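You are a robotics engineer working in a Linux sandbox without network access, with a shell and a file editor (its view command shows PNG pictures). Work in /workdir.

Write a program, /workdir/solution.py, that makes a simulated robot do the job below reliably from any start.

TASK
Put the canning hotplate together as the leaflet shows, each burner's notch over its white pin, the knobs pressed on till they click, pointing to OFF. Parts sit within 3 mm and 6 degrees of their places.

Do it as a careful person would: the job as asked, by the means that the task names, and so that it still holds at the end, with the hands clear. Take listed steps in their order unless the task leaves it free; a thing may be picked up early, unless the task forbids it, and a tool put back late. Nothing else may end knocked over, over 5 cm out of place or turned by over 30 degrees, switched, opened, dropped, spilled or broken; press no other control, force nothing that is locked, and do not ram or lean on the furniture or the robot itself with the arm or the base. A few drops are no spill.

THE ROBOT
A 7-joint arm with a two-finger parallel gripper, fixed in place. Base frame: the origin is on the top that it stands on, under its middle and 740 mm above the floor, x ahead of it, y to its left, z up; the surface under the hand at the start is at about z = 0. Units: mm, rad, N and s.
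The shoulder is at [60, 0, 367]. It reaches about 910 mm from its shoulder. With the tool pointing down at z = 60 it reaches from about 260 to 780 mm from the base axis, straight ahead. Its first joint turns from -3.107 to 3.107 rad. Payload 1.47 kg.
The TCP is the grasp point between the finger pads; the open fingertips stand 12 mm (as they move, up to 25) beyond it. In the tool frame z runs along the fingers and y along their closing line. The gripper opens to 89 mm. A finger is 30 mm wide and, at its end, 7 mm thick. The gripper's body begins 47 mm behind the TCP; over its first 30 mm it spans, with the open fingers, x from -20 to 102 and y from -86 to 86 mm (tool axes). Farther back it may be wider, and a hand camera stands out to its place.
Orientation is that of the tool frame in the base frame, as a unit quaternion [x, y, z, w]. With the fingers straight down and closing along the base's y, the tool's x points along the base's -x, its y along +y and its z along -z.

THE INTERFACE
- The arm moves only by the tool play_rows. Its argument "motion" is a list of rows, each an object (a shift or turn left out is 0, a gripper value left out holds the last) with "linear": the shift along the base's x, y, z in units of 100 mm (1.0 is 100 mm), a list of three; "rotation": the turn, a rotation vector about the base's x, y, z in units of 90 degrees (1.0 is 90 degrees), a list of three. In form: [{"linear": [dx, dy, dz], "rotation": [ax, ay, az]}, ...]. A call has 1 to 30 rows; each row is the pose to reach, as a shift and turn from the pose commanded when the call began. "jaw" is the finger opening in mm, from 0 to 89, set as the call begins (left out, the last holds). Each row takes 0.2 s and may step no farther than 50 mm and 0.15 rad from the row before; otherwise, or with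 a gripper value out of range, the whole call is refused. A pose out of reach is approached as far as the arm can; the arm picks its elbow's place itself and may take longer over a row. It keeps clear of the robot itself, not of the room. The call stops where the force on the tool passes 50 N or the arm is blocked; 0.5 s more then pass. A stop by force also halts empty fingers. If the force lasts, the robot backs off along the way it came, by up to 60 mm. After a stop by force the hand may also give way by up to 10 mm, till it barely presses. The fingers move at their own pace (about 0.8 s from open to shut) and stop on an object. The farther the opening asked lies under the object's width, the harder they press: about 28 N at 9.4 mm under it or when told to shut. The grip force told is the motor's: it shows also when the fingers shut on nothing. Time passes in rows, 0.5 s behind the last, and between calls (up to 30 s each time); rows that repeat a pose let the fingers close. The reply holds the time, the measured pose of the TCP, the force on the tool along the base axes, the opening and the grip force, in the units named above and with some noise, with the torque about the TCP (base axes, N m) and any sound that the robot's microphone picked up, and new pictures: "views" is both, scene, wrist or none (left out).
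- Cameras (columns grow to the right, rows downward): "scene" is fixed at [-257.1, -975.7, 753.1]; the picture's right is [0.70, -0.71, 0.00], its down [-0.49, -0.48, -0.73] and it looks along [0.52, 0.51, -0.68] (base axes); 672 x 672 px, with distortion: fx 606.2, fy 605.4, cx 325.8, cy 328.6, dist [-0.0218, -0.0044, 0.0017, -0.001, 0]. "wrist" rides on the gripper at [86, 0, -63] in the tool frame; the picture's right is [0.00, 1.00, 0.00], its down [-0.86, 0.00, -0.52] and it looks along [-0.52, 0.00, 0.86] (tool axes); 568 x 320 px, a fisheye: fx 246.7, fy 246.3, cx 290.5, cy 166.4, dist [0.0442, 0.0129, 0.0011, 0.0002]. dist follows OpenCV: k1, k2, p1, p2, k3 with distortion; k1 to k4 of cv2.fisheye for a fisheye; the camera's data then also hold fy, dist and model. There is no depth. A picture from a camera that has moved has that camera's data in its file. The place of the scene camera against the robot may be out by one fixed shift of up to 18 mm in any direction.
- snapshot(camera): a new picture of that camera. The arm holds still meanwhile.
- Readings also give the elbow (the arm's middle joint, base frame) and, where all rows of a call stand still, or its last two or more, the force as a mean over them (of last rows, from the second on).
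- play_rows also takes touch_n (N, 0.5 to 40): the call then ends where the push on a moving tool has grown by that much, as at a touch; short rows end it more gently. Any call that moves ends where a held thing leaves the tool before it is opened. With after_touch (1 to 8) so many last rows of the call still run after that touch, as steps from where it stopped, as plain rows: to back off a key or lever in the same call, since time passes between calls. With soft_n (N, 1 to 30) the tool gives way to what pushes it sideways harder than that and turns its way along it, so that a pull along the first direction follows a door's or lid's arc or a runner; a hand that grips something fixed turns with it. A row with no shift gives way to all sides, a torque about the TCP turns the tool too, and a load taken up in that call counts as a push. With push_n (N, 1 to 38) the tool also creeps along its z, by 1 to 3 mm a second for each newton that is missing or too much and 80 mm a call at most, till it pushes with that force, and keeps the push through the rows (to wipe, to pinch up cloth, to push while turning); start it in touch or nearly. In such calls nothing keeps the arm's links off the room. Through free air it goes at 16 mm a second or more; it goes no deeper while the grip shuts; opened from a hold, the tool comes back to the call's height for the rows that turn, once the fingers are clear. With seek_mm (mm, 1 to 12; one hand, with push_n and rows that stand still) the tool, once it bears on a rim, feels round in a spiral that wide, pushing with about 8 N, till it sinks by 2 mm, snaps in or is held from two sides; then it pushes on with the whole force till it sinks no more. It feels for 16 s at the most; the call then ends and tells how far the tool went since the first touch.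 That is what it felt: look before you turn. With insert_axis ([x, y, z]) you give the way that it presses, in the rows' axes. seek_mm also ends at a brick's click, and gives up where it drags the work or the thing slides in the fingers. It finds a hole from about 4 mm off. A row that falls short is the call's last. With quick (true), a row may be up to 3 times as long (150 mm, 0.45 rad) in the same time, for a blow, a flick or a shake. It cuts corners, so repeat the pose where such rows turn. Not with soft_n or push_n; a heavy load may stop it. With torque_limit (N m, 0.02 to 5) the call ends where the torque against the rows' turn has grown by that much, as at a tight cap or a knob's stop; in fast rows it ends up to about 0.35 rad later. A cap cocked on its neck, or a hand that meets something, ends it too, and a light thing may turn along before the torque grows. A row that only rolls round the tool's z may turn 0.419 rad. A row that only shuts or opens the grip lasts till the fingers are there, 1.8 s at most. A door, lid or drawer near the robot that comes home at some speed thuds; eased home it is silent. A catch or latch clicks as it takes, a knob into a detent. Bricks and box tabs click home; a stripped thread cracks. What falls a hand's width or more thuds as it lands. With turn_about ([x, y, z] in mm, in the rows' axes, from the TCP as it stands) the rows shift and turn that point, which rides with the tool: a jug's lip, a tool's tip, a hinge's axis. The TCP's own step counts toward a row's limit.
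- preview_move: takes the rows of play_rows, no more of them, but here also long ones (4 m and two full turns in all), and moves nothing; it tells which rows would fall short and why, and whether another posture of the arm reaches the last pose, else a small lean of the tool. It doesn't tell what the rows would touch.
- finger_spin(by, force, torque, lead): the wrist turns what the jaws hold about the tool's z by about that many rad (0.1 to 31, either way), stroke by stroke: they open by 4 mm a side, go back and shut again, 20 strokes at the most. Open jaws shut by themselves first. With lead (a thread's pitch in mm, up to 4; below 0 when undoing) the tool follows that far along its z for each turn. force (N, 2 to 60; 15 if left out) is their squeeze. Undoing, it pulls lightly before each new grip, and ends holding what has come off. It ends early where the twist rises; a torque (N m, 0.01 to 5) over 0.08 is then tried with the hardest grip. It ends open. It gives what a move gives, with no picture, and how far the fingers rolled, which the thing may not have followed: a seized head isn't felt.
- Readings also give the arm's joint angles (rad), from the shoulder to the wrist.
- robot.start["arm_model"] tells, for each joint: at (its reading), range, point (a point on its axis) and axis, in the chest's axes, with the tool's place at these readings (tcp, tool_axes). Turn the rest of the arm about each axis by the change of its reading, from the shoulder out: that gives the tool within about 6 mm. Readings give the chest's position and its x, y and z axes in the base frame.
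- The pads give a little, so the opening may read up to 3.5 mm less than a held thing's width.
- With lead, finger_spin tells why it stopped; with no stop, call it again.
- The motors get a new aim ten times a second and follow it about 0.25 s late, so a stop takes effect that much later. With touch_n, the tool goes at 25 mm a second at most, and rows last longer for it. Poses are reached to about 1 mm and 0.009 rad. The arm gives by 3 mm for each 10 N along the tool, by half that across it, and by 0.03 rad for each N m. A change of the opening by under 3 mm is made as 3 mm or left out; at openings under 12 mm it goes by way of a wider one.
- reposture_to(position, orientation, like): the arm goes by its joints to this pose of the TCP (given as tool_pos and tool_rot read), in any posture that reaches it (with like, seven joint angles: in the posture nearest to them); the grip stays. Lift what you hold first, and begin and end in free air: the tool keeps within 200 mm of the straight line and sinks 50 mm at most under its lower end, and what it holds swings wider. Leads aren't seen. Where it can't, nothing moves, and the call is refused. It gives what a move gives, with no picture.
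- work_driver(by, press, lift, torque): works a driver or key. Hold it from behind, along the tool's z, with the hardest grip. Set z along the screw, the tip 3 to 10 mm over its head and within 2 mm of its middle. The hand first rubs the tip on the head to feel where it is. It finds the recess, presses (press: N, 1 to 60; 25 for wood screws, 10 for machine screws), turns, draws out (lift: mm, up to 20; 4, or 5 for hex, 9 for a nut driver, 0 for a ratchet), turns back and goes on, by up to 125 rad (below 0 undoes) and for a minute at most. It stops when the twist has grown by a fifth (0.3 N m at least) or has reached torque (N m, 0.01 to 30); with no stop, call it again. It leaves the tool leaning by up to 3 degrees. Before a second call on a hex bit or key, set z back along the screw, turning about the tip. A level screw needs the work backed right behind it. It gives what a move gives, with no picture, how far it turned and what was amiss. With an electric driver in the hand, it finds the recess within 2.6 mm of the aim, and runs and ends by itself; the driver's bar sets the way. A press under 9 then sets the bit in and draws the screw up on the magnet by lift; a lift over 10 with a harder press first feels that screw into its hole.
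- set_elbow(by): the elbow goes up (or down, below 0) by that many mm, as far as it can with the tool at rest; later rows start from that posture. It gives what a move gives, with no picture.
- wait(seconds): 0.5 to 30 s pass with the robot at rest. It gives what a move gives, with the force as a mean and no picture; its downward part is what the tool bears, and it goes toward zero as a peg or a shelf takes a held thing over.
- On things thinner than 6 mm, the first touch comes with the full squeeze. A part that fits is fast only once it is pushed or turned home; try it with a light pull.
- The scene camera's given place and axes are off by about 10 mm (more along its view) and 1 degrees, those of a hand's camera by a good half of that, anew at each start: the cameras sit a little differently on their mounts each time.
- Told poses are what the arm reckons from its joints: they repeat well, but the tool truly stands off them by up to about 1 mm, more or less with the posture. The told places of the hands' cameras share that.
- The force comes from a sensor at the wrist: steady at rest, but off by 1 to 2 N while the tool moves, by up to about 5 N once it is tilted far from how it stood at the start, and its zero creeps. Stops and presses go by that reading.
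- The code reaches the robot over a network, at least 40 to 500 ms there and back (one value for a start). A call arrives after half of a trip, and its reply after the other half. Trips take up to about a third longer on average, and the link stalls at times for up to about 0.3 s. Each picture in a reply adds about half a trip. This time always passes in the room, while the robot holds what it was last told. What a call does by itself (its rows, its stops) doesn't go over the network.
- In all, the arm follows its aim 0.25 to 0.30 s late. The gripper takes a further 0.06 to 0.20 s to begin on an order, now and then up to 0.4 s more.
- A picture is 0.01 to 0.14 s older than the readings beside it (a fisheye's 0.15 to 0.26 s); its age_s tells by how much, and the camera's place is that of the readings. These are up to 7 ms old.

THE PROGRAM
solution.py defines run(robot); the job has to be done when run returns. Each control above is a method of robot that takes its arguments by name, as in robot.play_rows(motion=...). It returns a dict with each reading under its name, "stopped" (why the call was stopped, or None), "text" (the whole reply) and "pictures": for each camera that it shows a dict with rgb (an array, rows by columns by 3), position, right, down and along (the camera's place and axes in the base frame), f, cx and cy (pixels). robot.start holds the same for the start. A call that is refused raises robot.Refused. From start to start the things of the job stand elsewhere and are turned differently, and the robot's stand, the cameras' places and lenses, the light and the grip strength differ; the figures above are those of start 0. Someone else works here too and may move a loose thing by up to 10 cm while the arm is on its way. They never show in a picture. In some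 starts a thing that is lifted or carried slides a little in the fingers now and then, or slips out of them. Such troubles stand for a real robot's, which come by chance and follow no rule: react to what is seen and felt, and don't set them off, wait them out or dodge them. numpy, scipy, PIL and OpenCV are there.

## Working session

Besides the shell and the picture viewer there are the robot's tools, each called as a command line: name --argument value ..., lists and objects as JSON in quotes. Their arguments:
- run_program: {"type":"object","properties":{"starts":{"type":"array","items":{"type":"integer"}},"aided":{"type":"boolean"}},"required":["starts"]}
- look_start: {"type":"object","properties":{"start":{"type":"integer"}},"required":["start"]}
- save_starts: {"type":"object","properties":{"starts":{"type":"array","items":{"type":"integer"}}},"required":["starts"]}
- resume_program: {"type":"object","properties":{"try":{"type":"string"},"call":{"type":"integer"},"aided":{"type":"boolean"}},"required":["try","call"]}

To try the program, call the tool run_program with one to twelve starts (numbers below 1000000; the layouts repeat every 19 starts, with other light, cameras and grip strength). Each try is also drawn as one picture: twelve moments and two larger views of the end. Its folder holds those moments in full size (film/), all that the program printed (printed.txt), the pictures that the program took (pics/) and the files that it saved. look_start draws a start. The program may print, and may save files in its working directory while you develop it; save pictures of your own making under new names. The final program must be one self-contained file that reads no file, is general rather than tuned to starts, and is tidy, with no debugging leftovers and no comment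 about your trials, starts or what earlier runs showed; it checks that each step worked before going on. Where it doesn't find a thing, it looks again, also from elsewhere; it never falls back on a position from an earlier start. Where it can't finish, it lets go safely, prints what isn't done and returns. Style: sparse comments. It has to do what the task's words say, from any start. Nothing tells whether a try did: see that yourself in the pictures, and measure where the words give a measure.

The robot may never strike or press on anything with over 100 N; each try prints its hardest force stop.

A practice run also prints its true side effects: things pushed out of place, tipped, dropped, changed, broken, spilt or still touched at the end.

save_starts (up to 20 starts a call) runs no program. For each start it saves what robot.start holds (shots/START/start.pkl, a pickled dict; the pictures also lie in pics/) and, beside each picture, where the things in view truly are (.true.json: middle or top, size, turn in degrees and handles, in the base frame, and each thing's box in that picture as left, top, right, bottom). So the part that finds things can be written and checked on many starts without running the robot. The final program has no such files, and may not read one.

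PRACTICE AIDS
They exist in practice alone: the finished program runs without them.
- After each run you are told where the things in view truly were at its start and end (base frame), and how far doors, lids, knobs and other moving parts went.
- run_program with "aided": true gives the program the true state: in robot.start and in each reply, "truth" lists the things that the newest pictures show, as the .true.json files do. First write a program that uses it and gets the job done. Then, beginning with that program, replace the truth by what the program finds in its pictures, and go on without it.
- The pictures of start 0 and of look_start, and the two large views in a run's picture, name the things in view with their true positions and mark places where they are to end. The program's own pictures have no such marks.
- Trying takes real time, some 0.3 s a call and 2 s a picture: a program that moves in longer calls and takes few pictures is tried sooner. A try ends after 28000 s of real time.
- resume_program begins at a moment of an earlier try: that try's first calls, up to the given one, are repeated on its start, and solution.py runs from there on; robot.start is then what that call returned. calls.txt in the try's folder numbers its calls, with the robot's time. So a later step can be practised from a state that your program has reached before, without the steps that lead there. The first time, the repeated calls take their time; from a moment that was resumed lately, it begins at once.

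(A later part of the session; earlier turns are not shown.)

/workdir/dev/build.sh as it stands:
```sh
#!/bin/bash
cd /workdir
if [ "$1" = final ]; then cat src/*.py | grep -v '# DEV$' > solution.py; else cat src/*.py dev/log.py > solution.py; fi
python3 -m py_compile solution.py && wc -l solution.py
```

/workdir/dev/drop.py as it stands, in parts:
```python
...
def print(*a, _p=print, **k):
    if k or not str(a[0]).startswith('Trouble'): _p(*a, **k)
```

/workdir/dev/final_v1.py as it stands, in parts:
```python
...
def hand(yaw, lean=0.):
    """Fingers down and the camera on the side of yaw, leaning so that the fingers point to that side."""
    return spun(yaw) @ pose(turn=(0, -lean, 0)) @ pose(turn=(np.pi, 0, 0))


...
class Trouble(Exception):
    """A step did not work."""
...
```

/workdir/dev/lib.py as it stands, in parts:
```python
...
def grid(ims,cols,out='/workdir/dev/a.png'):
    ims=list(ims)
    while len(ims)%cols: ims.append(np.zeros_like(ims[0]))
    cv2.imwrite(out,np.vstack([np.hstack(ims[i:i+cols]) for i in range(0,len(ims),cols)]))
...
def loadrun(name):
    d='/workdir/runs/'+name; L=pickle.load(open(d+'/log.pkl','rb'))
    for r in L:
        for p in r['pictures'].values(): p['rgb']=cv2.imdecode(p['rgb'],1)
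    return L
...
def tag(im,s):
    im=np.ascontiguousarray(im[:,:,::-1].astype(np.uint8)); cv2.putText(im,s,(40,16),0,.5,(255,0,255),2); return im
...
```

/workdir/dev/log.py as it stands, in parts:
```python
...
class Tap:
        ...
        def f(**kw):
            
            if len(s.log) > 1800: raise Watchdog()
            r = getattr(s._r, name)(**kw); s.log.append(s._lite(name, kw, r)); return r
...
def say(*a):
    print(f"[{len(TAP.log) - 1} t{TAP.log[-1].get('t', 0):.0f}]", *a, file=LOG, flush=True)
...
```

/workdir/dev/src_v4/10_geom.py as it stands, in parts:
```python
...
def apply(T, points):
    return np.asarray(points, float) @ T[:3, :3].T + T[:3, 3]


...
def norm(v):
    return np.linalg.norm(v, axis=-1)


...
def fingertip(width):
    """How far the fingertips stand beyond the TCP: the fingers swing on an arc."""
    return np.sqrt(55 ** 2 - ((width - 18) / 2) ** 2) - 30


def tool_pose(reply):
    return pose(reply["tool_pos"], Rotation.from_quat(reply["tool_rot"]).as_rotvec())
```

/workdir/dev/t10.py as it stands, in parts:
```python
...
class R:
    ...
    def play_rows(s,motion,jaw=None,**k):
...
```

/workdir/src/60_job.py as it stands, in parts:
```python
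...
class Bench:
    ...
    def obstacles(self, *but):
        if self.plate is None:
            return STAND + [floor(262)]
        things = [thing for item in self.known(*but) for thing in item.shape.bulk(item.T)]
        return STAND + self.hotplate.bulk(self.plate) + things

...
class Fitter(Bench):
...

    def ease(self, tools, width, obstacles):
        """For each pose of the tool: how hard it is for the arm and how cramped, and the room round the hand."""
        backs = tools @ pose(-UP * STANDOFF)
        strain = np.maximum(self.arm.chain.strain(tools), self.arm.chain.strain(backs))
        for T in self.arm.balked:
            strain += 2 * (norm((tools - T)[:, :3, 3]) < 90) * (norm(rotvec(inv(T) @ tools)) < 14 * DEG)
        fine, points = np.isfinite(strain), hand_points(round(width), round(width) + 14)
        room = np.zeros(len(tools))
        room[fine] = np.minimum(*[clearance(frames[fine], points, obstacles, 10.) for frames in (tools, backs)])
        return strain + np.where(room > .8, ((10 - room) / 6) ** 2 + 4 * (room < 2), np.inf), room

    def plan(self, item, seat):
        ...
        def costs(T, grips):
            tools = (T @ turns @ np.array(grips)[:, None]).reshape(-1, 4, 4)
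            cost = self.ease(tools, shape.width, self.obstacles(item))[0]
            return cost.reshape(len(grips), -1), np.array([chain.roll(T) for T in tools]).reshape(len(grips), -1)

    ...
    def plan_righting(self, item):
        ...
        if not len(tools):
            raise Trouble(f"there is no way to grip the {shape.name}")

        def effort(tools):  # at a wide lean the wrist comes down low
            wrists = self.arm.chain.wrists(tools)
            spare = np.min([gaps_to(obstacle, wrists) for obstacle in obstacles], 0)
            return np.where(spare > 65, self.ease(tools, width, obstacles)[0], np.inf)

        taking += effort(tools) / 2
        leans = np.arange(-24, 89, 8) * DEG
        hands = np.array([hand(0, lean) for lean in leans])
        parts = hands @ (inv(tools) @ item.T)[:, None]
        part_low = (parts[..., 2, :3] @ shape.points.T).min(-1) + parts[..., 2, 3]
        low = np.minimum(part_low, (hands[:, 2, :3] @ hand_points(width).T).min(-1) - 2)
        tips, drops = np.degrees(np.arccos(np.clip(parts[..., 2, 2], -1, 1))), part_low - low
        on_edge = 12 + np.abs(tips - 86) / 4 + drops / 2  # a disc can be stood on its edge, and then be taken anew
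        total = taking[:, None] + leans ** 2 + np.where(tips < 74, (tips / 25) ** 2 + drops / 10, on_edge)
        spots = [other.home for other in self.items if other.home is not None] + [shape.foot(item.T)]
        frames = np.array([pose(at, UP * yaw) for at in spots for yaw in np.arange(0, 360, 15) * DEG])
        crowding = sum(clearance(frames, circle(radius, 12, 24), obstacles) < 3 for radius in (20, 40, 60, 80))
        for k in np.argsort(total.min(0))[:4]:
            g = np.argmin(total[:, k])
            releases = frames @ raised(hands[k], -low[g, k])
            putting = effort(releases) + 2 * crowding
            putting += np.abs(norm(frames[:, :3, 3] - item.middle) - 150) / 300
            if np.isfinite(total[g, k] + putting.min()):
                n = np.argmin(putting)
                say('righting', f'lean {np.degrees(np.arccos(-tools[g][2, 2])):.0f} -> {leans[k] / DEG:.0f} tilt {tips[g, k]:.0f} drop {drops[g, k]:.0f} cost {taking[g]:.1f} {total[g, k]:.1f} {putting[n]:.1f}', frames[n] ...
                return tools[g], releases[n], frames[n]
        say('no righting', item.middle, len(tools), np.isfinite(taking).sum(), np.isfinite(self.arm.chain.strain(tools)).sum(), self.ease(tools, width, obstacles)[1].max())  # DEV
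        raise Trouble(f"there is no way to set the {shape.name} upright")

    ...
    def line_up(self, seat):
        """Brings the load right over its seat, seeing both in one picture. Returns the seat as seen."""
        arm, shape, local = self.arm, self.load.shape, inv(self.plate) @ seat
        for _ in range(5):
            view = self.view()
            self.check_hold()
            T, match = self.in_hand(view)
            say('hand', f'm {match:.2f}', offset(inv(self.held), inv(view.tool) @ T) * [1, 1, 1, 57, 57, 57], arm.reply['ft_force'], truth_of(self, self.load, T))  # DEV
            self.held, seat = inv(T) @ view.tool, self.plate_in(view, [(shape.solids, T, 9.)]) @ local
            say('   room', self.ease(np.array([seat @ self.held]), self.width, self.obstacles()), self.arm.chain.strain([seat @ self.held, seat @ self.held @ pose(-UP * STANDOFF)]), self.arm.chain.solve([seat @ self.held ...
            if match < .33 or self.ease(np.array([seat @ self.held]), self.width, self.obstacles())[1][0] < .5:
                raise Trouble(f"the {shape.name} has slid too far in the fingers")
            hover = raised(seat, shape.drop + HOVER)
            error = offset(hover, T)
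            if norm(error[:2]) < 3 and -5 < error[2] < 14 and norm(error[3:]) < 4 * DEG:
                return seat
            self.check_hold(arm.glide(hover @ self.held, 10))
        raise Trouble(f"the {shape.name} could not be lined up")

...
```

View /workdir/dev/a.png

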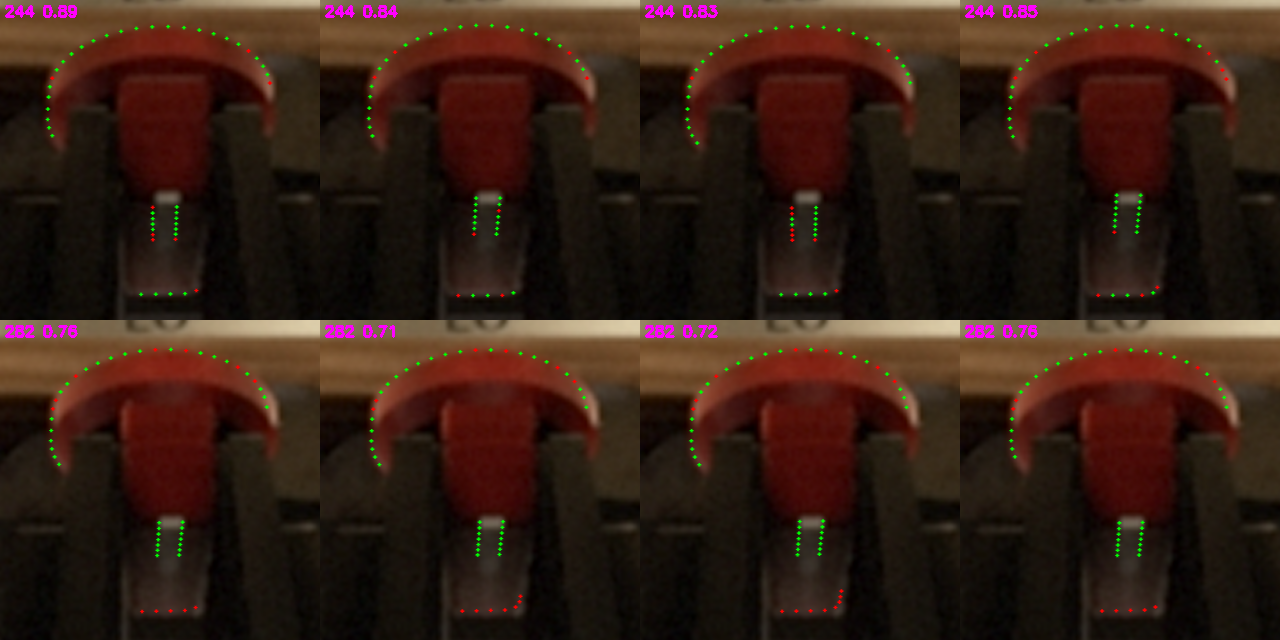

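```bash
cd /workdir; grep -H "TROUBLE" runs/0{2[6-9],3[0-2],35,37}_*/say.txt 2>/dev/null | sed -E 's/runs\///; s/\/say.txt:/ /' | cut -c1-110 | tail -40; cd dev; cat > g16.py <<'E'
from lib import *
L=loadrun('035_start91')
for i in range(24,31):
    r=L[i]; print(i,r['call'],r['t'],r['tool_pos'],r['ft_force'],r['wrist_torque'],r['width'],(r['stopped'] or '')[:40])
T=tool_pose(L[27]); w=L[27]['width']
tips=apply(T,[(x,y,fingertip(w)) for x in(-15,0,15) for y in (-w/2-7,-w/2,w/2,w/2+7)])
print(tips[:,2].round(1)); print(norm(tips[:,:2]-(187,55.2)).round(1)); print(norm(tips[:,:2]-(240.9,24)).round(1))
ims=[tag(L[i]['pictures']['wrist']['rgb'],'91 %d'%i) for i in (26,31)  if 'wrist' in L[i]['pictures']]
F=sorted(glob.glob('/workdir/runs/036_start94/pics/*wrist.png'))[10:16]
ims+=[tag(cv2.imread(f)[:,:,::-1],'94 '+f.split('/')[-1][:3]) for f in F]
grid([cv2.resize(i,None,fx=.7,fy=.7,interpolation=cv2.INTER_AREA) for i in ims],3)
E
python3 g16.py
```

```text
031_start52 [482 t1172] TROUBLE the small burner head was not found
031_start52 [517 t1264] TROUBLE the small burner head was not found
031_start53 [192 t381] TROUBLE there is no way to set the small burner cap upright
031_start53 [198 t394] TROUBLE there is no way to set the small burner cap upright
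031_start53 [206 t415] TROUBLE there is no way to set the small burner cap upright
031_start53 [212 t429] TROUBLE there is no way to set the small burner cap upright
031_start53 [218 t448] TROUBLE there is no way to set the small burner cap upright
031_start53 [224 t462] TROUBLE there is no way to set the small burner cap upright
031_start53 [230 t481] TROUBLE there is no way to set the small burner cap upright
031_start53 [236 t495] TROUBLE there is no way to set the small burner cap upright
031_start54 [208 t500] TROUBLE there is no way to set the small burner head upright
031_start54 [215 t515] TROUBLE there is no way to set the small burner head upright
031_start54 [222 t530] TROUBLE there is no way to set the small burner head upright
031_start54 [228 t544] TROUBLE it is not clear how the small burner head lies
031_start54 [309 t749] TROUBLE the small burner head was not found
031_start54 [382 t927] TROUBLE the small burner head was not found
031_start54 [441 t1076] TROUBLE the small burner head was not found
031_start54 [509 t1245] TROUBLE the small burner head was not found
031_start55 [132 t272] TROUBLE it is not clear how the small burner head lies
031_start55 [169 t359] TROUBLE the small burner head was not found
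031_start55 [197 t441] TROUBLE the small burner head was not found
031_start55 [216 t495] TROUBLE it is not clear how the small burner head lies
031_start55 [239 t552] TROUBLE there is no way to set the small burner head upright
031_start55 [255 t594] TROUBLE it is not clear how the small burner head lies
031_start55 [279 t653] TROUBLE the small burner head was not found
031_start55 [301 t709] TROUBLE the small burner head was not found
032_start58 [198 t394] TROUBLE the knob lay so that it could not be fitted
032_start58 [209 t420] TROUBLE the knob was not gripped
032_start65 [50 t110] TROUBLE the drip ring slipped out of the fingers
032_start65 [109 t226] TROUBLE the small burner head slipped out of the fingers
032_start65 [164 t362] TROUBLE the small burner head lay so that it could not be fitted
032_start65 [297 t647] TROUBLE the knob lay so that it could not be fitted
032_start65 [308 t674] TROUBLE the knob was not gripped
032_start65 [325 t718] TROUBLE the knob lay so that it could not be fitted
035_start84 [48 t118] TROUBLE the drip ring slipped out of the fingers
035_start84 [61 t162] TROUBLE the drip ring was not found
035_start84 [146 t343] TROUBLE the small burner head slipped out of the fingers
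035_start84 [266 t603] TROUBLE the knob has moved
035_start88 [77 t178] TROUBLE the small burner head has moved
035_start91 [29 t56] TROUBLE the drip ring was not gripped
24 play_rows 47.3 [247.8, 49.0, 262.5] [0.2, 0.0, 0.1] [0.01, 0.03, 0.0] 18.9 
25 reposture_to 49.5 [246.6, 91.7, 80.3] [0.7, 0.1, 0.7] [-0.01, 0.09, -0.01] 18.9 
26 play_rows 50.3 [246.7, 91.6, 80.5] [0.6, 0.1, 0.5] [0.0, 0.08, -0.02] 18.9 
27 play_rows 52.9 [240.7, 87.3, 50.9] [0.1, -1.4, 2.3] [-0.04, -0.01, -0.03] 18.2 stopped in row 9: the force on the tool 
28 play_rows 53.9 [240.6, 87.3, 50.9] [0.4, 0.1, 0.1] [-0.01, 0.05, -0.01] 30.4 
29 play_rows 55.7 [246.6, 92.7, 90.2] [0.5, -0.2, -0.2] [0.03, 0.08, -0.03] 30.4 
30 reposture_to 57.8 [180.8, 99.9, 266.1] [0.7, 0.0, 0.5] [0.05, 0.11, -0.04] 30.4 
[22.8 24.2 28.1 29.5 23.1 24.6 28.4 29.8 23.4 24.9 28.7 30.1]
[74.8 68.1 51.  44.5 73.1 66.2 48.4 41.6 74.4 67.7 50.4 43.9]
[81.1 77.8 71.7 70.4 68.6 64.7 57.2 55.6 57.4 52.7 43.1 41. ]
```

View /workdir/dev/a.png

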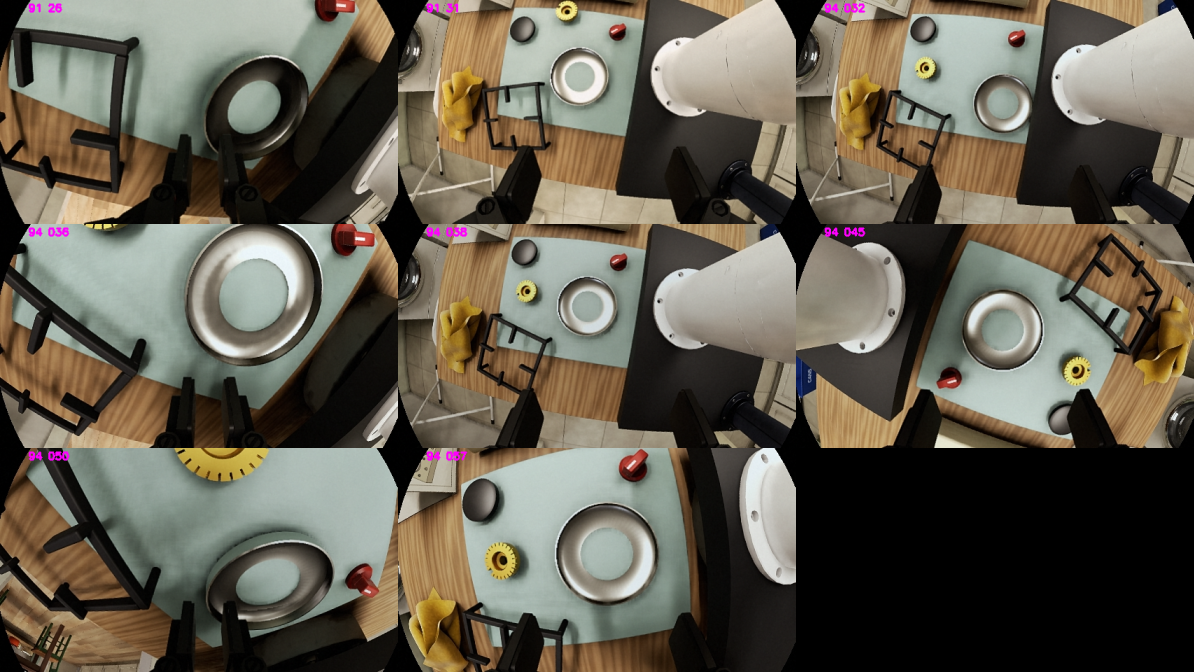

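```bash
cd /workdir; sed -n 26,56p runs/036_start94/calls.txt | tr '\n' ';'; echo; ls runs/036_start94/pics | grep wrist.png | sed -n 9,22p | tr '\n' ' '; cat dev/resume.py | head -20
```

```text
26 56.2 s play_rows;27 58.4 s reposture_to;28 59.4 s play_rows;29 61.9 s reposture_to;30 63.6 s play_rows;31 65.2 s reposture_to;32 68.9 s reposture_to;33 72.6 s reposture_to;34 73.9 s reposture_to;35 74.8 s play_rows;36 78.1 s play_rows;37 82.3 s reposture_to;38 83.3 s play_rows;39 86.3 s play_rows;40 87.4 s play_rows;41 89.2 s play_rows;42 92.8 s reposture_to;43 94.4 s play_rows;44 102.2 s reposture_to;45 103.1 s play_rows;46 104.9 s reposture_to;47 105.8 s play_rows;48 110.2 s play_rows;49 112.8 s reposture_to;50 113.8 s play_rows;51 116.8 s play_rows;52 118.3 s play_rows;53 119.2 s play_rows;54 120.7 s play_rows;55 122.4 s reposture_to;56 125.0 s reposture_to;
025_wrist.png 029_wrist.png 032_wrist.png 036_wrist.png 038_wrist.png 045_wrist.png 050_wrist.png 057_wrist.png 060_wrist.png 062_wrist.png 066_wrist.png 075_wrist.png 080_wrist.png 084_wrist.png 
_run0 = run
def run(robot):
    if 'arm_model' not in robot.start:
        import glob
        for f in sorted(glob.glob('/workdir/runs/0*/log.pkl'), reverse=True):
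            L = _pk.load(open(f, 'rb'))
            if any(abs(r['t'] - robot.start['t']) < .3 and norm(np.subtract(r['tool_pos'], robot.start['tool_pos'])) < 1.5 for r in L): break
        else: raise SystemExit('no source')
        print('source', f)
        first = robot.play_rows(motion=[{}], views='wrist')
        robot.start = {**first, **{k: L[0][k] for k in ('arm_model', 'chest position', 'chest axes')}}
        init = Item.__init__
        def upset(s, shape): init(s, shape); s.upset = True
        Item.__init__ = upset
    _run0(robot)
```

```bash
cd /workdir; cat > solution.py <<'E'
def run(robot):
    print(robot.start["text"][:1200])
    r = robot.play_rows(motion=[{}], views="both")
    print(r["tool_pos"], r["ft_force"], r["width"])
E
cat runs/036_start94/pics/050_wrist.json
```

```text
{"position": [350.8, 12.5, 119.1], "right": [-0.5007, -0.8656, -0.0032], "down": [-0.6547, 0.3762, 0.6557], "along": [-0.5663, 0.3305, -0.7551], "f": 246.7, "cx": 290.5, "cy": 166.4, "fy": 246.3, "dist": [0.0442, 0.0129, 0.0011, 0.0002], "model": "fisheye", "age_s": 0.18}
```

resume_program --try "036_start94" --call 39 --aided true

```text
start 94: the program ran to its end; ended at 88 s after 1 calls; force stops 0; side effects: drip bowl is still touched; picture: runs/038_start94/film.png
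truly, at the start (base frame, mm): canning hotplate middle [288.0, -337.0, 40.0], turned -92.0 degrees; drip ring middle [187.0, 55.0, 16.0], turned -90.0 degrees; large burner head middle [285.0, -580.0, 19.0], turned -125.0 degrees; large burner cap middle [380.0, -80.0, 16.0], turned -90.0 degrees; pan support middle [372.0, 141.0, 28.0], turned -16.0 degrees; drip ring middle [166.0, -761.0, 16.0], turned 179.0 degrees; small burner head middle [353.0, 5.0, 19.0], turned 121.0 degrees; small burner cap middle [380.0, -580.0, 16.0], turned -90.0 degrees; pan support middle [357.0, -764.0, 28.0], turned -22.0 degrees; canning hotplate knob middle [180.0, -80.0, 21.0], turned -50.0 degrees; canning hotplate knob middle [126.0, -568.0, 21.0], turned -12.0 degrees
truly, at the end (base frame, mm): canning hotplate middle [288.0, -337.0, 40.0], turned -92.0 degrees; drip ring middle [227.0, 19.0, 16.0], turned -91.0 degrees; large burner head middle [285.0, -580.0, 19.0], turned -125.0 degrees; large burner cap middle [380.0, -80.0, 16.0], turned -90.0 degrees; pan support middle [372.0, 141.0, 28.0], turned -16.0 degrees; drip ring middle [166.0, -761.0, 16.0], turned 179.0 degrees; small burner head middle [353.0, 5.0, 19.0], turned 121.0 degrees; small burner cap middle [380.0, -580.0, 16.0], turned -90.0 degrees; pan support middle [357.0, -764.0, 28.0], turned -22.0 degrees; canning hotplate knob middle [180.0, -80.0, 21.0], turned -50.0 degrees; canning hotplate knob middle [126.0, -568.0, 21.0], turned -12.0 degrees; burner board middle [275.0, 5.0, 4.0], turned -90.0 degrees; yellow napkin middle [541.0, 122.0, 21.0], its own corners [[591.0, 222.0, 6.0], [538.0, 141.0, 1.0], [531.0, 23.0, 1.0], [547.0, 140.0, 64.0]], 17% lying open
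t: 86.3
tool_pos: [259.5, 66.7, 37.5]
tool_rot: [0.965, -0.256, -0.061, -0.003]
ft_force: [0.5, 0.5, 1.1]
wrist_torque: [-0.07, 0.02, 0.02]
width: 18.5
grasp_force: 0.1
joint angles: [0.093, 0.25, 0.302, 2.988, 0.534, 0.01, 0.374]
elbow: [179.2, 27.2, 639.1]
joints allow a turn about the tool's z of: [3.142, -4.712]
chest position: [-0.1, -0.1, 367.0]
chest axes: [[1.0, 0.0, 0.0], [0.0, 1.0, 0.0], [0.0, 0.0, 1.0]]
stopped in row 10: the force on the tool changed by as much as was asked; the commanded pose now lies on the row's line, as far along as the tool got
[259.5, 66.7, 37.5] [0.4, 0.7, 0.9] 18.5
```

```bash
cd /workdir; python3 - <<'E'
import re
def sub(f,a,b,n=1):
    s=open(f).read(); assert s.count(a)==n,(f,a,s.count(a)); open(f,'w').write(s.replace(a,b))
J='src/60_job.py'
s=open(J).read(); s=''.join(l for l in s.splitlines(True) if "say('   room'" not in l and "say('no righting'" not in l); open(J,'w').write(s)
sub(J,'''    def ease(self, tools, width, obstacles):
        """For each pose of the tool: how hard it is for the arm and how cramped, and the room round the hand."""
''','''    def effort(self, tools, width, obstacles, least_room=.8):
        """For each pose of the tool: how hard it is for the arm and how cramped; infinite where it can't be done."""
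''')
sub(J,'''np.where(room > .8, ((10 - room) / 6) ** 2 + 4 * (room < 2), np.inf), room''','''np.where(room > least_room, ((10 - room) / 6) ** 2 + 4 * (room < 2), np.inf)''')
sub(J,'''cost = self.ease(tools, shape.width, self.obstacles(item))[0]''','''cost = self.effort(tools, shape.width, self.obstacles(item))''')
sub(J,'''        def effort(tools):  # at a wide''','''        def costs(tools):  # at a wide''')
sub(J,'''self.ease(tools, width, obstacles)[0], np.inf)''','''self.effort(tools, width, obstacles), np.inf)''')
sub(J,'''taking += effort(tools) / 2''','''taking += costs(tools) / 2''')
sub(J,'''putting = effort(releases) + 2''','''putting = costs(releases) + 2''')
sub(J,'''            if match < .33 or self.ease(np.array([seat @ self.held]), self.width, self.obstacles())[1][0] < .5:
                raise Trouble(f"the {shape.name} has slid too far in the fingers")
''','''            if match < .33 or np.isinf(self.effort(np.array([seat @ self.held]), self.width, self.obstacles(), -1)[0]):
                raise Trouble(f"the {shape.name} cannot be seated the way it is held")
''')
E
grep -n "ease(" src/*.py; dev/build.sh final; awk 'length>120{print FILENAME": "FNR": "length}' solution.py; grep -nE "open\(|pickle|truth|say\(|DEV" solution.py; cp solution.py dev/final_v2.py; diff dev/final_v1.py solution.py
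```

```text
1514 solution.py
1196,1197c1196,1197
<     def ease(self, tools, width, obstacles):
<         """For each pose of the tool: how hard it is for the arm and how cramped, and the room round the hand."""
---
>     def effort(self, tools, width, obstacles, least_room=.8):
>         """For each pose of the tool: how hard it is for the arm and how cramped; infinite where it can't be done."""
1205c1205
<         return strain + np.where(room > .8, ((10 - room) / 6) ** 2 + 4 * (room < 2), np.inf), room
---
>         return strain + np.where(room > least_room, ((10 - room) / 6) ** 2 + 4 * (room < 2), np.inf)
1214c1214
<             cost = self.ease(tools, shape.width, self.obstacles(item))[0]
---
>             cost = self.effort(tools, shape.width, self.obstacles(item))
1231c1231
<         def effort(tools):  # at a wide lean the wrist comes down low
---
>         def costs(tools):  # at a wide lean the wrist comes down low
1234c1234
<             return np.where(spare > 65, self.ease(tools, width, obstacles)[0], np.inf)
---
>             return np.where(spare > 65, self.effort(tools, width, obstacles), np.inf)
1236c1236
<         taking += effort(tools) / 2
---
>         taking += costs(tools) / 2
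1251c1251
<             putting = effort(releases) + 2 * crowding
---
>             putting = costs(releases) + 2 * crowding
1350,1351c1350,1351
<             if match < .33 or self.ease(np.array([seat @ self.held]), self.width, self.obstacles())[1][0] < .5:
<                 raise Trouble(f"the {shape.name} has slid too far in the fingers")
---
>             if match < .33 or np.isinf(self.effort(np.array([seat @ self.held]), self.width, self.obstacles(), -1)[0]):
>                 raise Trouble(f"the {shape.name} cannot be seated the way it is held")
```

run_program --starts '[102,103,104,105,106,107,108,109,110,111]'

```text
start 102: the program ran to its end; ended at 562 s after 303 calls; force stops 0; side effects: none; picture: runs/039_start102/film.png
truly, at the start (base frame, mm): canning hotplate middle [289.0, -337.0, 40.0], turned -90.0 degrees; drip ring middle [187.0, 55.0, 16.0], turned -90.0 degrees; large burner head middle [264.0, -580.0, 19.0], turned 103.0 degrees; large burner cap middle [366.0, -80.0, 16.0], turned -168.0 degrees; pan support middle [377.0, 47.0, 32.0], turned -168.0 degrees; drip ring middle [160.0, -749.0, 16.0], turned -39.0 degrees; small burner head middle [285.0, -80.0, 19.0], turned -55.0 degrees; small burner cap middle [380.0, -580.0, 16.0], turned -90.0 degrees; pan support middle [373.0, -745.0, 28.0], turned -100.0 degrees; canning hotplate knob middle [180.0, -80.0, 21.0], turned -50.0 degrees; canning hotplate knob middle [83.0, -568.0, 13.0], turned -180.0 degrees
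truly, at the end (base frame, mm): canning hotplate middle [289.0, -337.0, 40.0], turned -90.0 degrees; drip ring middle [310.0, -251.0, 66.0], turned -164.0 degrees; large burner cap middle [308.0, -251.0, 84.0], turned 162.0 degrees; pan support middle [309.0, -250.0, 82.0], turned -180.0 degrees; drip ring middle [310.0, -423.0, 66.0], turned -10.0 degrees; small burner head middle [310.0, -423.0, 71.0], turned -89.0 degrees; small burner cap middle [310.0, -422.0, 84.0], turned -93.0 degrees; pan support middle [311.0, -423.0, 82.0], turned -179.0 degrees; canning hotplate knob middle [198.0, -252.0, 73.0], turned -90.0 degrees; canning hotplate knob middle [199.0, -424.0, 73.0], turned -89.0 degrees; canning hotplate leaflet middle [530.0, -330.0, 133.0], turned -90.0 degrees; burner board middle [275.0, 5.0, 4.0], turned -90.0 degrees; second burner board middle [275.0, -665.0, 4.0], turned -90.0 degrees
Trouble: the small burner head slipped out of the fingers
Trouble: the small burner cap slipped out of the fingers
Trouble: the small burner cap lay so that it could not be fitted

start 103: the program ran to its end; ended at 679 s after 294 calls; force stops 0; side effects: none; picture: runs/039_start103/film.png
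truly, at the start (base frame, mm): canning hotplate middle [284.0, -340.0, 40.0], turned -91.0 degrees; drip ring middle [187.0, 55.0, 16.0], turned -90.0 degrees; large burner head middle [305.0, -627.0, 19.0], turned -102.0 degrees; large burner cap middle [380.0, -80.0, 16.0], turned -90.0 degrees; pan support middle [381.0, 117.0, 28.0], turned -152.0 degrees; drip ring middle [130.0, -717.0, 16.0], turned 65.0 degrees; small burner head middle [276.0, -104.0, 19.0], turned 83.0 degrees; small burner cap middle [380.0, -580.0, 16.0], turned -90.0 degrees; pan support middle [357.0, -772.0, 28.0], turned -58.0 degrees; canning hotplate knob middle [180.0, -80.0, 21.0], turned -50.0 degrees; canning hotplate knob middle [114.0, -568.0, 18.0], turned 59.0 degrees; canning hotplate leaflet middle [530.0, -330.0, 133.0], turned -90.0 degrees; second burner board middle [275.0, -665.0, 4.0], turned -90.0 degrees
truly, at the end (base frame, mm): canning hotplate middle [284.0, -340.0, 40.0], turned -91.0 degrees; drip ring middle [305.0, -253.0, 66.0], turned -165.0 degrees; large burner head middle [305.0, -254.0, 71.0], turned -91.0 degrees; large burner cap middle [306.0, -254.0, 84.0], turned -120.0 degrees; pan support middle [306.0, -255.0, 82.0], turned 179.0 degrees; drip ring middle [304.0, -426.0, 66.0], turned 94.0 degrees; small burner head middle [304.0, -426.0, 71.0], turned -92.0 degrees; small burner cap middle [304.0, -426.0, 84.0], turned -90.0 degrees; pan support middle [304.0, -426.0, 82.0], turned 0.0 degrees; canning hotplate knob middle [194.0, -253.0, 73.0], turned -91.0 degrees; canning hotplate knob middle [193.0, -425.0, 73.0], turned -91.0 degrees; canning hotplate leaflet middle [530.0, -330.0, 133.0], turned -90.0 degrees; burner board middle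 [275.0, 5.0, 4.0], turned -90.0 degrees; second burner board middle [275.0, -665.0, 4.0], turned -90.0 degrees
Trouble: the knob was not gripped
Trouble: it is not clear how the knob lies
Trouble: it is not clear how the knob lies
Trouble: it is not clear how the knob lies
Trouble: it is not clear how the knob lies
Trouble: it is not clear how the knob lies

start 104: the program ran to its end; ended at 467 s after 226 calls; force stops 0; side effects: none; picture: runs/039_start104/film.png
truly, at the start (base frame, mm): canning hotplate middle [270.0, -330.0, 40.0], turned -90.0 degrees; drip ring middle [187.0, 55.0, 16.0], turned -90.0 degrees; large burner head middle [285.0, -580.0, 19.0], turned -125.0 degrees; large burner cap middle [385.0, -96.0, 16.0], turned -1.0 degrees; pan support middle [397.0, 71.0, 28.0], turned -78.0 degrees; drip ring middle [202.0, -727.0, 16.0], turned -159.0 degrees; small burner head middle [264.0, -102.0, 19.0], turned -131.0 degrees; small burner cap middle [387.0, -593.0, 16.0], turned -46.0 degrees; pan support middle [374.0, -722.0, 28.0], turned -179.0 degrees; canning hotplate knob middle [180.0, -80.0, 21.0], turned -50.0 degrees; canning hotplate knob middle [199.0, -574.0, 21.0], turned 135.0 degrees; canning hotplate leaflet middle [530.0, -330.0, 133.0], turned -90.0 degrees
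truly, at the end (base frame, mm): canning hotplate middle [270.0, -330.0, 40.0], turned -90.0 degrees; drip ring middle [290.0, -245.0, 66.0], turned -164.0 degrees; large burner head middle [289.0, -244.0, 71.0], turned -92.0 degrees; large burner cap middle [290.0, -244.0, 84.0], turned -1.0 degrees; pan support middle [291.0, -245.0, 82.0], turned -180.0 degrees; drip ring middle [290.0, -416.0, 66.0], turned -144.0 degrees; small burner head middle [291.0, -416.0, 71.0], turned -90.0 degrees; small burner cap middle [290.0, -416.0, 84.0], turned -46.0 degrees; pan support middle [291.0, -416.0, 82.0], turned -90.0 degrees; canning hotplate knob middle [179.0, -244.0, 73.0], turned -90.0 degrees; canning hotplate knob middle [179.0, -416.0, 73.0], turned -89.0 degrees; canning hotplate leaflet middle [530.0, -330.0, 133.0], turned -90.0 degrees; burner board middle [275.0, 5.0, 4.0], turned -90.0 degrees

start 105: the program ran to its end; ended at 472 s after 243 calls; force stops 0; side effects: none; picture: runs/039_start105/film.png
truly, at the start (base frame, mm): canning hotplate middle [270.0, -330.0, 40.0], turned -90.0 degrees; drip ring middle [187.0, 55.0, 16.0], turned -90.0 degrees; large burner head middle [237.0, -570.0, 19.0], turned 161.0 degrees; large burner cap middle [395.0, -65.0, 16.0], turned 82.0 degrees; pan support middle [364.0, 102.0, 28.0], turned -76.0 degrees; drip ring middle [145.0, -752.0, 16.0], turned 126.0 degrees; small burner head middle [285.0, -80.0, 19.0], turned -55.0 degrees; small burner cap middle [351.0, -600.0, 16.0], turned -79.0 degrees; pan support middle [397.0, -745.0, 28.0], turned -129.0 degrees; canning hotplate knob middle [180.0, -80.0, 21.0], turned -50.0 degrees; canning hotplate knob middle [75.0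, -591.0, 13.0], turned -168.0 degrees; canning hotplate leaflet middle [530.0, -330.0, 133.0], turned -90.0 degrees
truly, at the end (base frame, mm): canning hotplate middle [270.0, -330.0, 40.0], turned -90.0 degrees; drip ring middle [290.0, -243.0, 66.0], turned -165.0 degrees; large burner head middle [290.0, -244.0, 71.0], turned -93.0 degrees; large burner cap middle [290.0, -244.0, 84.0], turned 36.0 degrees; pan support middle [290.0, -244.0, 82.0], turned 180.0 degrees; drip ring middle [290.0, -416.0, 66.0], turned 154.0 degrees; small burner head middle [290.0, -417.0, 71.0], turned -90.0 degrees; small burner cap middle [290.0, -416.0, 84.0], turned -73.0 degrees; pan support middle [290.0, -417.0, 82.0], turned -90.0 degrees; canning hotplate knob middle [179.0, -244.0, 73.0], turned -91.0 degrees; canning hotplate knob middle [179.0, -416.0, 73.0], turned -90.0 degrees; canning hotplate leaflet middle [530.0, -330.0, 133.0], turned -90.0 degrees; burner board middle [275.0, 5.0, 4.0], turned -90.0 degrees

start 106: the program ran to its end; ended at 447 s after 225 calls; force stops 1, the hardest at 50 N; side effects: none; picture: runs/039_start106/film.png
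truly, at the start (base frame, mm): canning hotplate middle [270.0, -330.0, 40.0], turned -90.0 degrees; drip ring middle [187.0, 55.0, 16.0], turned -90.0 degrees; large burner head middle [274.0, -590.0, 19.0], turned -122.0 degrees; large burner cap middle [380.0, -80.0, 16.0], turned -90.0 degrees; pan support middle [425.0, 61.0, 28.0], turned 77.0 degrees; drip ring middle [152.0, -720.0, 16.0], turned 75.0 degrees; small burner head middle [311.0, -113.0, 19.0], turned 3.0 degrees; small burner cap middle [369.0, -585.0, 16.0], turned -87.0 degrees; pan support middle [420.0, -698.0, 28.0], turned 4.0 degrees; canning hotplate knob middle [256.0, -82.0, 21.0], turned 9.0 degrees; canning hotplate knob middle [169.0, -595.0, 21.0], turned -127.0 degrees
truly, at the end (base frame, mm): canning hotplate middle [270.0, -330.0, 40.0], turned -90.0 degrees; drip ring middle [290.0, -244.0, 66.0], turned -166.0 degrees; large burner cap middle [290.0, -244.0, 84.0], turned -135.0 degrees; pan support middle [290.0, -244.0, 82.0], turned 0.0 degrees; drip ring middle [290.0, -416.0, 66.0], turned 90.0 degrees; small burner head middle [290.0, -416.0, 71.0], turned -91.0 degrees; small burner cap middle [290.0, -416.0, 84.0], turned -87.0 degrees; pan support middle [290.0, -416.0, 82.0], turned 0.0 degrees; canning hotplate knob middle [179.0, -244.0, 73.0], turned -90.0 degrees; canning hotplate knob middle [179.0, -416.0, 73.0], turned -90.0 degrees; canning hotplate leaflet middle [535.0, -321.0, 133.0], turned -90.0 degrees; burner board middle [275.0, 5.0, 4.0], turned -90.0 degrees

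start 107: the program ran to its end; ended at 503 s after 216 calls; force stops 0; side effects: none; picture: runs/039_start107/film.png
truly, at the start (base frame, mm): canning hotplate middle [332.0, -187.0, 40.0], turned -91.0 degrees; drip ring middle [237.0, 205.0, 16.0], turned -90.0 degrees; large burner head middle [335.0, -430.0, 19.0], turned -125.0 degrees; large burner cap middle [430.0, 70.0, 16.0], turned -90.0 degrees; pan support middle [484.0, 214.0, 28.0], turned -95.0 degrees; drip ring middle [183.0, -576.0, 16.0], turned 48.0 degrees; small burner head middle [335.0, 70.0, 19.0], turned -55.0 degrees; small burner cap middle [430.0, -430.0, 16.0], turned -90.0 degrees; pan support middle [438.0, -589.0, 28.0], turned -121.0 degrees; canning hotplate knob middle [230.0, 70.0, 21.0], turned -50.0 degrees; canning hotplate knob middle [222.0, -438.0, 21.0], turned 157.0 degrees; canning hotplate leaflet middle [585.0, -157.0, 133.0], turned -91.0 degrees; burner board middle [325.0, 155.0, 4.0], turned -90.0 degrees; yellow napkin middle [599.0, 270.0, 21.0], its own corners [[640.0, 370.0, 4.0], [588.0, 291.0, 1.0], [573.0, 170.0, 1.0], [623.0, 297.0, 48.0]], 16% lying open
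truly, at the end (base frame, mm): canning hotplate middle [332.0, -187.0, 40.0], turned -91.0 degrees; drip ring middle [353.0, -101.0, 66.0], turned -165.0 degrees; large burner head middle [353.0, -101.0, 71.0], turned -90.0 degrees; large burner cap middle [352.0, -102.0, 84.0], turned -120.0 degrees; pan support middle [353.0, -102.0, 82.0], turned 179.0 degrees; drip ring middle [351.0, -274.0, 66.0], turned 78.0 degrees; small burner head middle [351.0, -274.0, 71.0], turned -90.0 degrees; small burner cap middle [351.0, -273.0, 84.0], turned -76.0 degrees; pan support middle [352.0, -273.0, 82.0], turned -90.0 degrees; canning hotplate knob middle [242.0, -100.0, 73.0], turned -90.0 degrees; canning hotplate knob middle [240.0, -272.0, 73.0], turned -91.0 degrees; canning hotplate leaflet middle [585.0, -157.0, 133.0], turned -91.0 degrees; second burner board middle [325.0, -515.0, 4.0], turned -90.0 degrees; burner board middle [325.0, 155.0, 4.0], turned -90.0 degrees

start 108: the program ran to its end; ended at 487 s after 239 calls; force stops 0; side effects: none; picture: runs/039_start108/film.png
truly, at the start (base frame, mm): canning hotplate middle [278.0, -233.0, 40.0], turned -91.0 degrees; drip ring middle [187.0, 155.0, 16.0], turned -90.0 degrees; large burner head middle [285.0, -480.0, 19.0], turned -125.0 degrees; large burner cap middle [407.0, 31.0, 16.0], turned 9.0 degrees; pan support middle [367.0, 207.0, 28.0], turned 47.0 degrees; drip ring middle [180.0, -607.0, 16.0], turned 81.0 degrees; small burner head middle [285.0, 20.0, 19.0], turned -55.0 degrees; small burner cap middle [380.0, -480.0, 16.0], turned -90.0 degrees; pan support middle [374.0, -653.0, 28.0], turned -108.0 degrees; canning hotplate knob middle [180.0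, 20.0, 21.0], turned -50.0 degrees; canning hotplate knob middle [161.0, -504.0, 21.0], turned 33.0 degrees; canning hotplate leaflet middle [530.0, -230.0, 133.0], turned -90.0 degrees; second burner board middle [275.0, -565.0, 4.0], turned -90.0 degrees
truly, at the end (base frame, mm): canning hotplate middle [278.0, -233.0, 40.0], turned -91.0 degrees; drip ring middle [301.0, -147.0, 66.0], turned -166.0 degrees; large burner head middle [300.0, -147.0, 71.0], turned -90.0 degrees; large burner cap middle [300.0, -147.0, 84.0], turned -21.0 degrees; pan support middle [301.0, -147.0, 82.0], turned -1.0 degrees; drip ring middle [297.0, -319.0, 66.0], turned 111.0 degrees; small burner head middle [296.0, -319.0, 71.0], turned -91.0 degrees; small burner cap middle [296.0, -319.0, 84.0], turned -90.0 degrees; pan support middle [296.0, -319.0, 82.0], turned -91.0 degrees; canning hotplate knob middle [189.0, -145.0, 73.0], turned -91.0 degrees; canning hotplate knob middle [185.0, -317.0, 73.0], turned -91.0 degrees; canning hotplate leaflet middle [530.0, -230.0, 133.0], turned -90.0 degrees; second burner board middle [275.0, -565.0, 4.0], turned -90.0 degrees; burner board middle [275.0, 105.0, 4.0], turned -90.0 degrees

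start 109: the program ran to its end; ended at 555 s after 284 calls; force stops 0; side effects: none; picture: runs/039_start109/film.png
truly, at the start (base frame, mm): canning hotplate middle [270.0, -330.0, 40.0], turned -90.0 degrees; drip ring middle [187.0, 55.0, 16.0], turned -90.0 degrees; large burner head middle [279.0, -568.0, 19.0], turned 75.0 degrees; large burner cap middle [359.0, -78.0, 16.0], turned -117.0 degrees; pan support middle [401.0, 65.0, 28.0], turned -18.0 degrees; drip ring middle [172.0, -708.0, 16.0], turned -126.0 degrees; small burner head middle [274.0, -69.0, 19.0], turned -106.0 degrees; small burner cap middle [415.0, -599.0, 16.0], turned 159.0 degrees; pan support middle [413.0, -740.0, 28.0], turned 131.0 degrees; canning hotplate knob middle [180.0, -80.0, 21.0], turned -50.0 degrees; canning hotplate knob middle [116.0, -585.0, 18.0], turned 128.0 degrees; canning hotplate leaflet middle [530.0, -330.0, 133.0], turned -90.0 degrees; burner board middle [275.0, 5.0, 4.0], turned -90.0 degrees
truly, at the end (base frame, mm): canning hotplate middle [270.0, -330.0, 40.0], turned -90.0 degrees; drip ring middle [291.0, -244.0, 66.0], turned -169.0 degrees; large burner head middle [290.0, -245.0, 71.0], turned -90.0 degrees; large burner cap middle [289.0, -245.0, 84.0], turned -147.0 degrees; pan support middle [290.0, -244.0, 82.0], turned -90.0 degrees; drip ring middle [290.0, -416.0, 66.0], turned -111.0 degrees; small burner head middle [290.0, -417.0, 71.0], turned -90.0 degrees; small burner cap middle [290.0, -416.0, 84.0], turned 159.0 degrees; pan support middle [290.0, -416.0, 82.0], turned 180.0 degrees; canning hotplate knob middle [179.0, -244.0, 73.0], turned -91.0 degrees; canning hotplate knob middle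 [179.0, -416.0, 73.0], turned -90.0 degrees; canning hotplate leaflet middle [530.0, -330.0, 133.0], turned -90.0 degrees; burner board middle [275.0, 5.0, 4.0], turned -90.0 degrees
Trouble: the knob was not gripped
Trouble: the knob was not gripped

start 110: the program ran to its end; ended at 432 s after 225 calls; force stops 0; side effects: none; picture: runs/039_start110/film.png
truly, at the start (base frame, mm): canning hotplate middle [274.0, -334.0, 40.0], turned -89.0 degrees; drip ring middle [187.0, 55.0, 16.0], turned -90.0 degrees; large burner head middle [271.0, -606.0, 19.0], turned -151.0 degrees; large burner cap middle [383.0, -64.0, 16.0], turned -76.0 degrees; pan support middle [365.0, 126.0, 28.0], turned -168.0 degrees; drip ring middle [115.0, -695.0, 15.0], turned -4.0 degrees; small burner head middle [289.0, -108.0, 19.0], turned 70.0 degrees; small burner cap middle [379.0, -564.0, 16.0], turned -89.0 degrees; pan support middle [388.0, -755.0, 28.0], turned -39.0 degrees; canning hotplate knob middle [180.0, -80.0, 21.0], turned -50.0 degrees; canning hotplate knob middle [67.0, -567.0, 13.0], turned 38.0 degrees
truly, at the end (base frame, mm): canning hotplate middle [274.0, -334.0, 40.0], turned -89.0 degrees; drip ring middle [293.0, -249.0, 66.0], turned -164.0 degrees; large burner head middle [293.0, -248.0, 71.0], turned -89.0 degrees; large burner cap middle [294.0, -248.0, 84.0], turned -76.0 degrees; pan support middle [293.0, -249.0, 82.0], turned 90.0 degrees; drip ring middle [296.0, -420.0, 66.0], turned 28.0 degrees; small burner head middle [295.0, -420.0, 71.0], turned -90.0 degrees; small burner cap middle [295.0, -420.0, 84.0], turned -88.0 degrees; pan support middle [295.0, -420.0, 82.0], turned 0.0 degrees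; canning hotplate knob middle [182.0, -249.0, 73.0], turned -90.0 degrees; canning hotplate knob middle [184.0, -421.0, 73.0], turned -90.0 degrees; canning hotplate leaflet middle [530.0, -330.0, 133.0], turned -90.0 degrees; burner board middle [275.0, 5.0, 4.0], turned -90.0 degrees

start 111: the program ran to its end; ended at 496 s after 234 calls; force stops 0; side effects: none; picture: runs/039_start111/film.png
truly, at the start (base frame, mm): canning hotplate middle [270.0, -330.0, 40.0], turned -90.0 degrees; drip ring middle [187.0, 55.0, 16.0], turned -90.0 degrees; large burner head middle [276.0, -562.0, 19.0], turned 25.0 degrees; large burner cap middle [408.0, -21.0, 16.0], turned -103.0 degrees; pan support middle [412.0, 118.0, 28.0], turned 161.0 degrees; drip ring middle [207.0, -716.0, 16.0], turned 0.0 degrees; small burner head middle [260.0, -65.0, 19.0], turned 149.0 degrees; small burner cap middle [359.0, -586.0, 16.0], turned 26.0 degrees; pan support middle [390.0, -743.0, 28.0], turned -141.0 degrees; canning hotplate knob middle [180.0, -80.0, 21.0], turned -50.0 degrees; canning hotplate knob middle [180.0, -580.0, 21.0], turned -130.0 degrees; canning hotplate leaflet middle [530.0, -344.0, 133.0], turned -90.0 degrees; second burner board middle [275.0, -665.0, 4.0], turned -90.0 degrees
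truly, at the end (base frame, mm): canning hotplate middle [270.0, -330.0, 40.0], turned -90.0 degrees; drip ring middle [290.0, -245.0, 66.0], turned -165.0 degrees; large burner head middle [290.0, -244.0, 71.0], turned -90.0 degrees; large burner cap middle [289.0, -244.0, 84.0], turned -137.0 degrees; pan support middle [290.0, -244.0, 82.0], turned 90.0 degrees; drip ring middle [290.0, -416.0, 66.0], turned 14.0 degrees; small burner head middle [290.0, -416.0, 71.0], turned -90.0 degrees; small burner cap middle [290.0, -416.0, 84.0], turned 26.0 degrees; pan support middle [290.0, -416.0, 82.0], turned -90.0 degrees; canning hotplate knob middle [179.0, -244.0, 73.0], turned -90.0 degrees; canning hotplate knob middle [179.0, -416.0, 73.0], turned -89.0 degrees; canning hotplate leaflet middle [530.0, -344.0, 133.0], turned -90.0 degrees; burner board middle [275.0, 5.0, 4.0], turned -90.0 degrees
Trouble: the large burner cap has moved
```

```bash
cd /workdir/dev; cat > g17.py <<'E'
from lib import *
run,a,b=sys.argv[1],int(sys.argv[2]),int(sys.argv[3])
F=sorted(glob.glob(f'/workdir/runs/{run}/pics/*wrist.png'))[a:b]
ims=[tag(cv2.imread(f)[:,60:520,::-1],f.split('/')[-1][:3]) for f in F]
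grid([cv2.resize(i,None,fx=.55,fy=.55,interpolation=cv2.INTER_AREA) for i in ims],6)
E
python3 g17.py 039_start103 -41 -5
```

```text
(no output)
```

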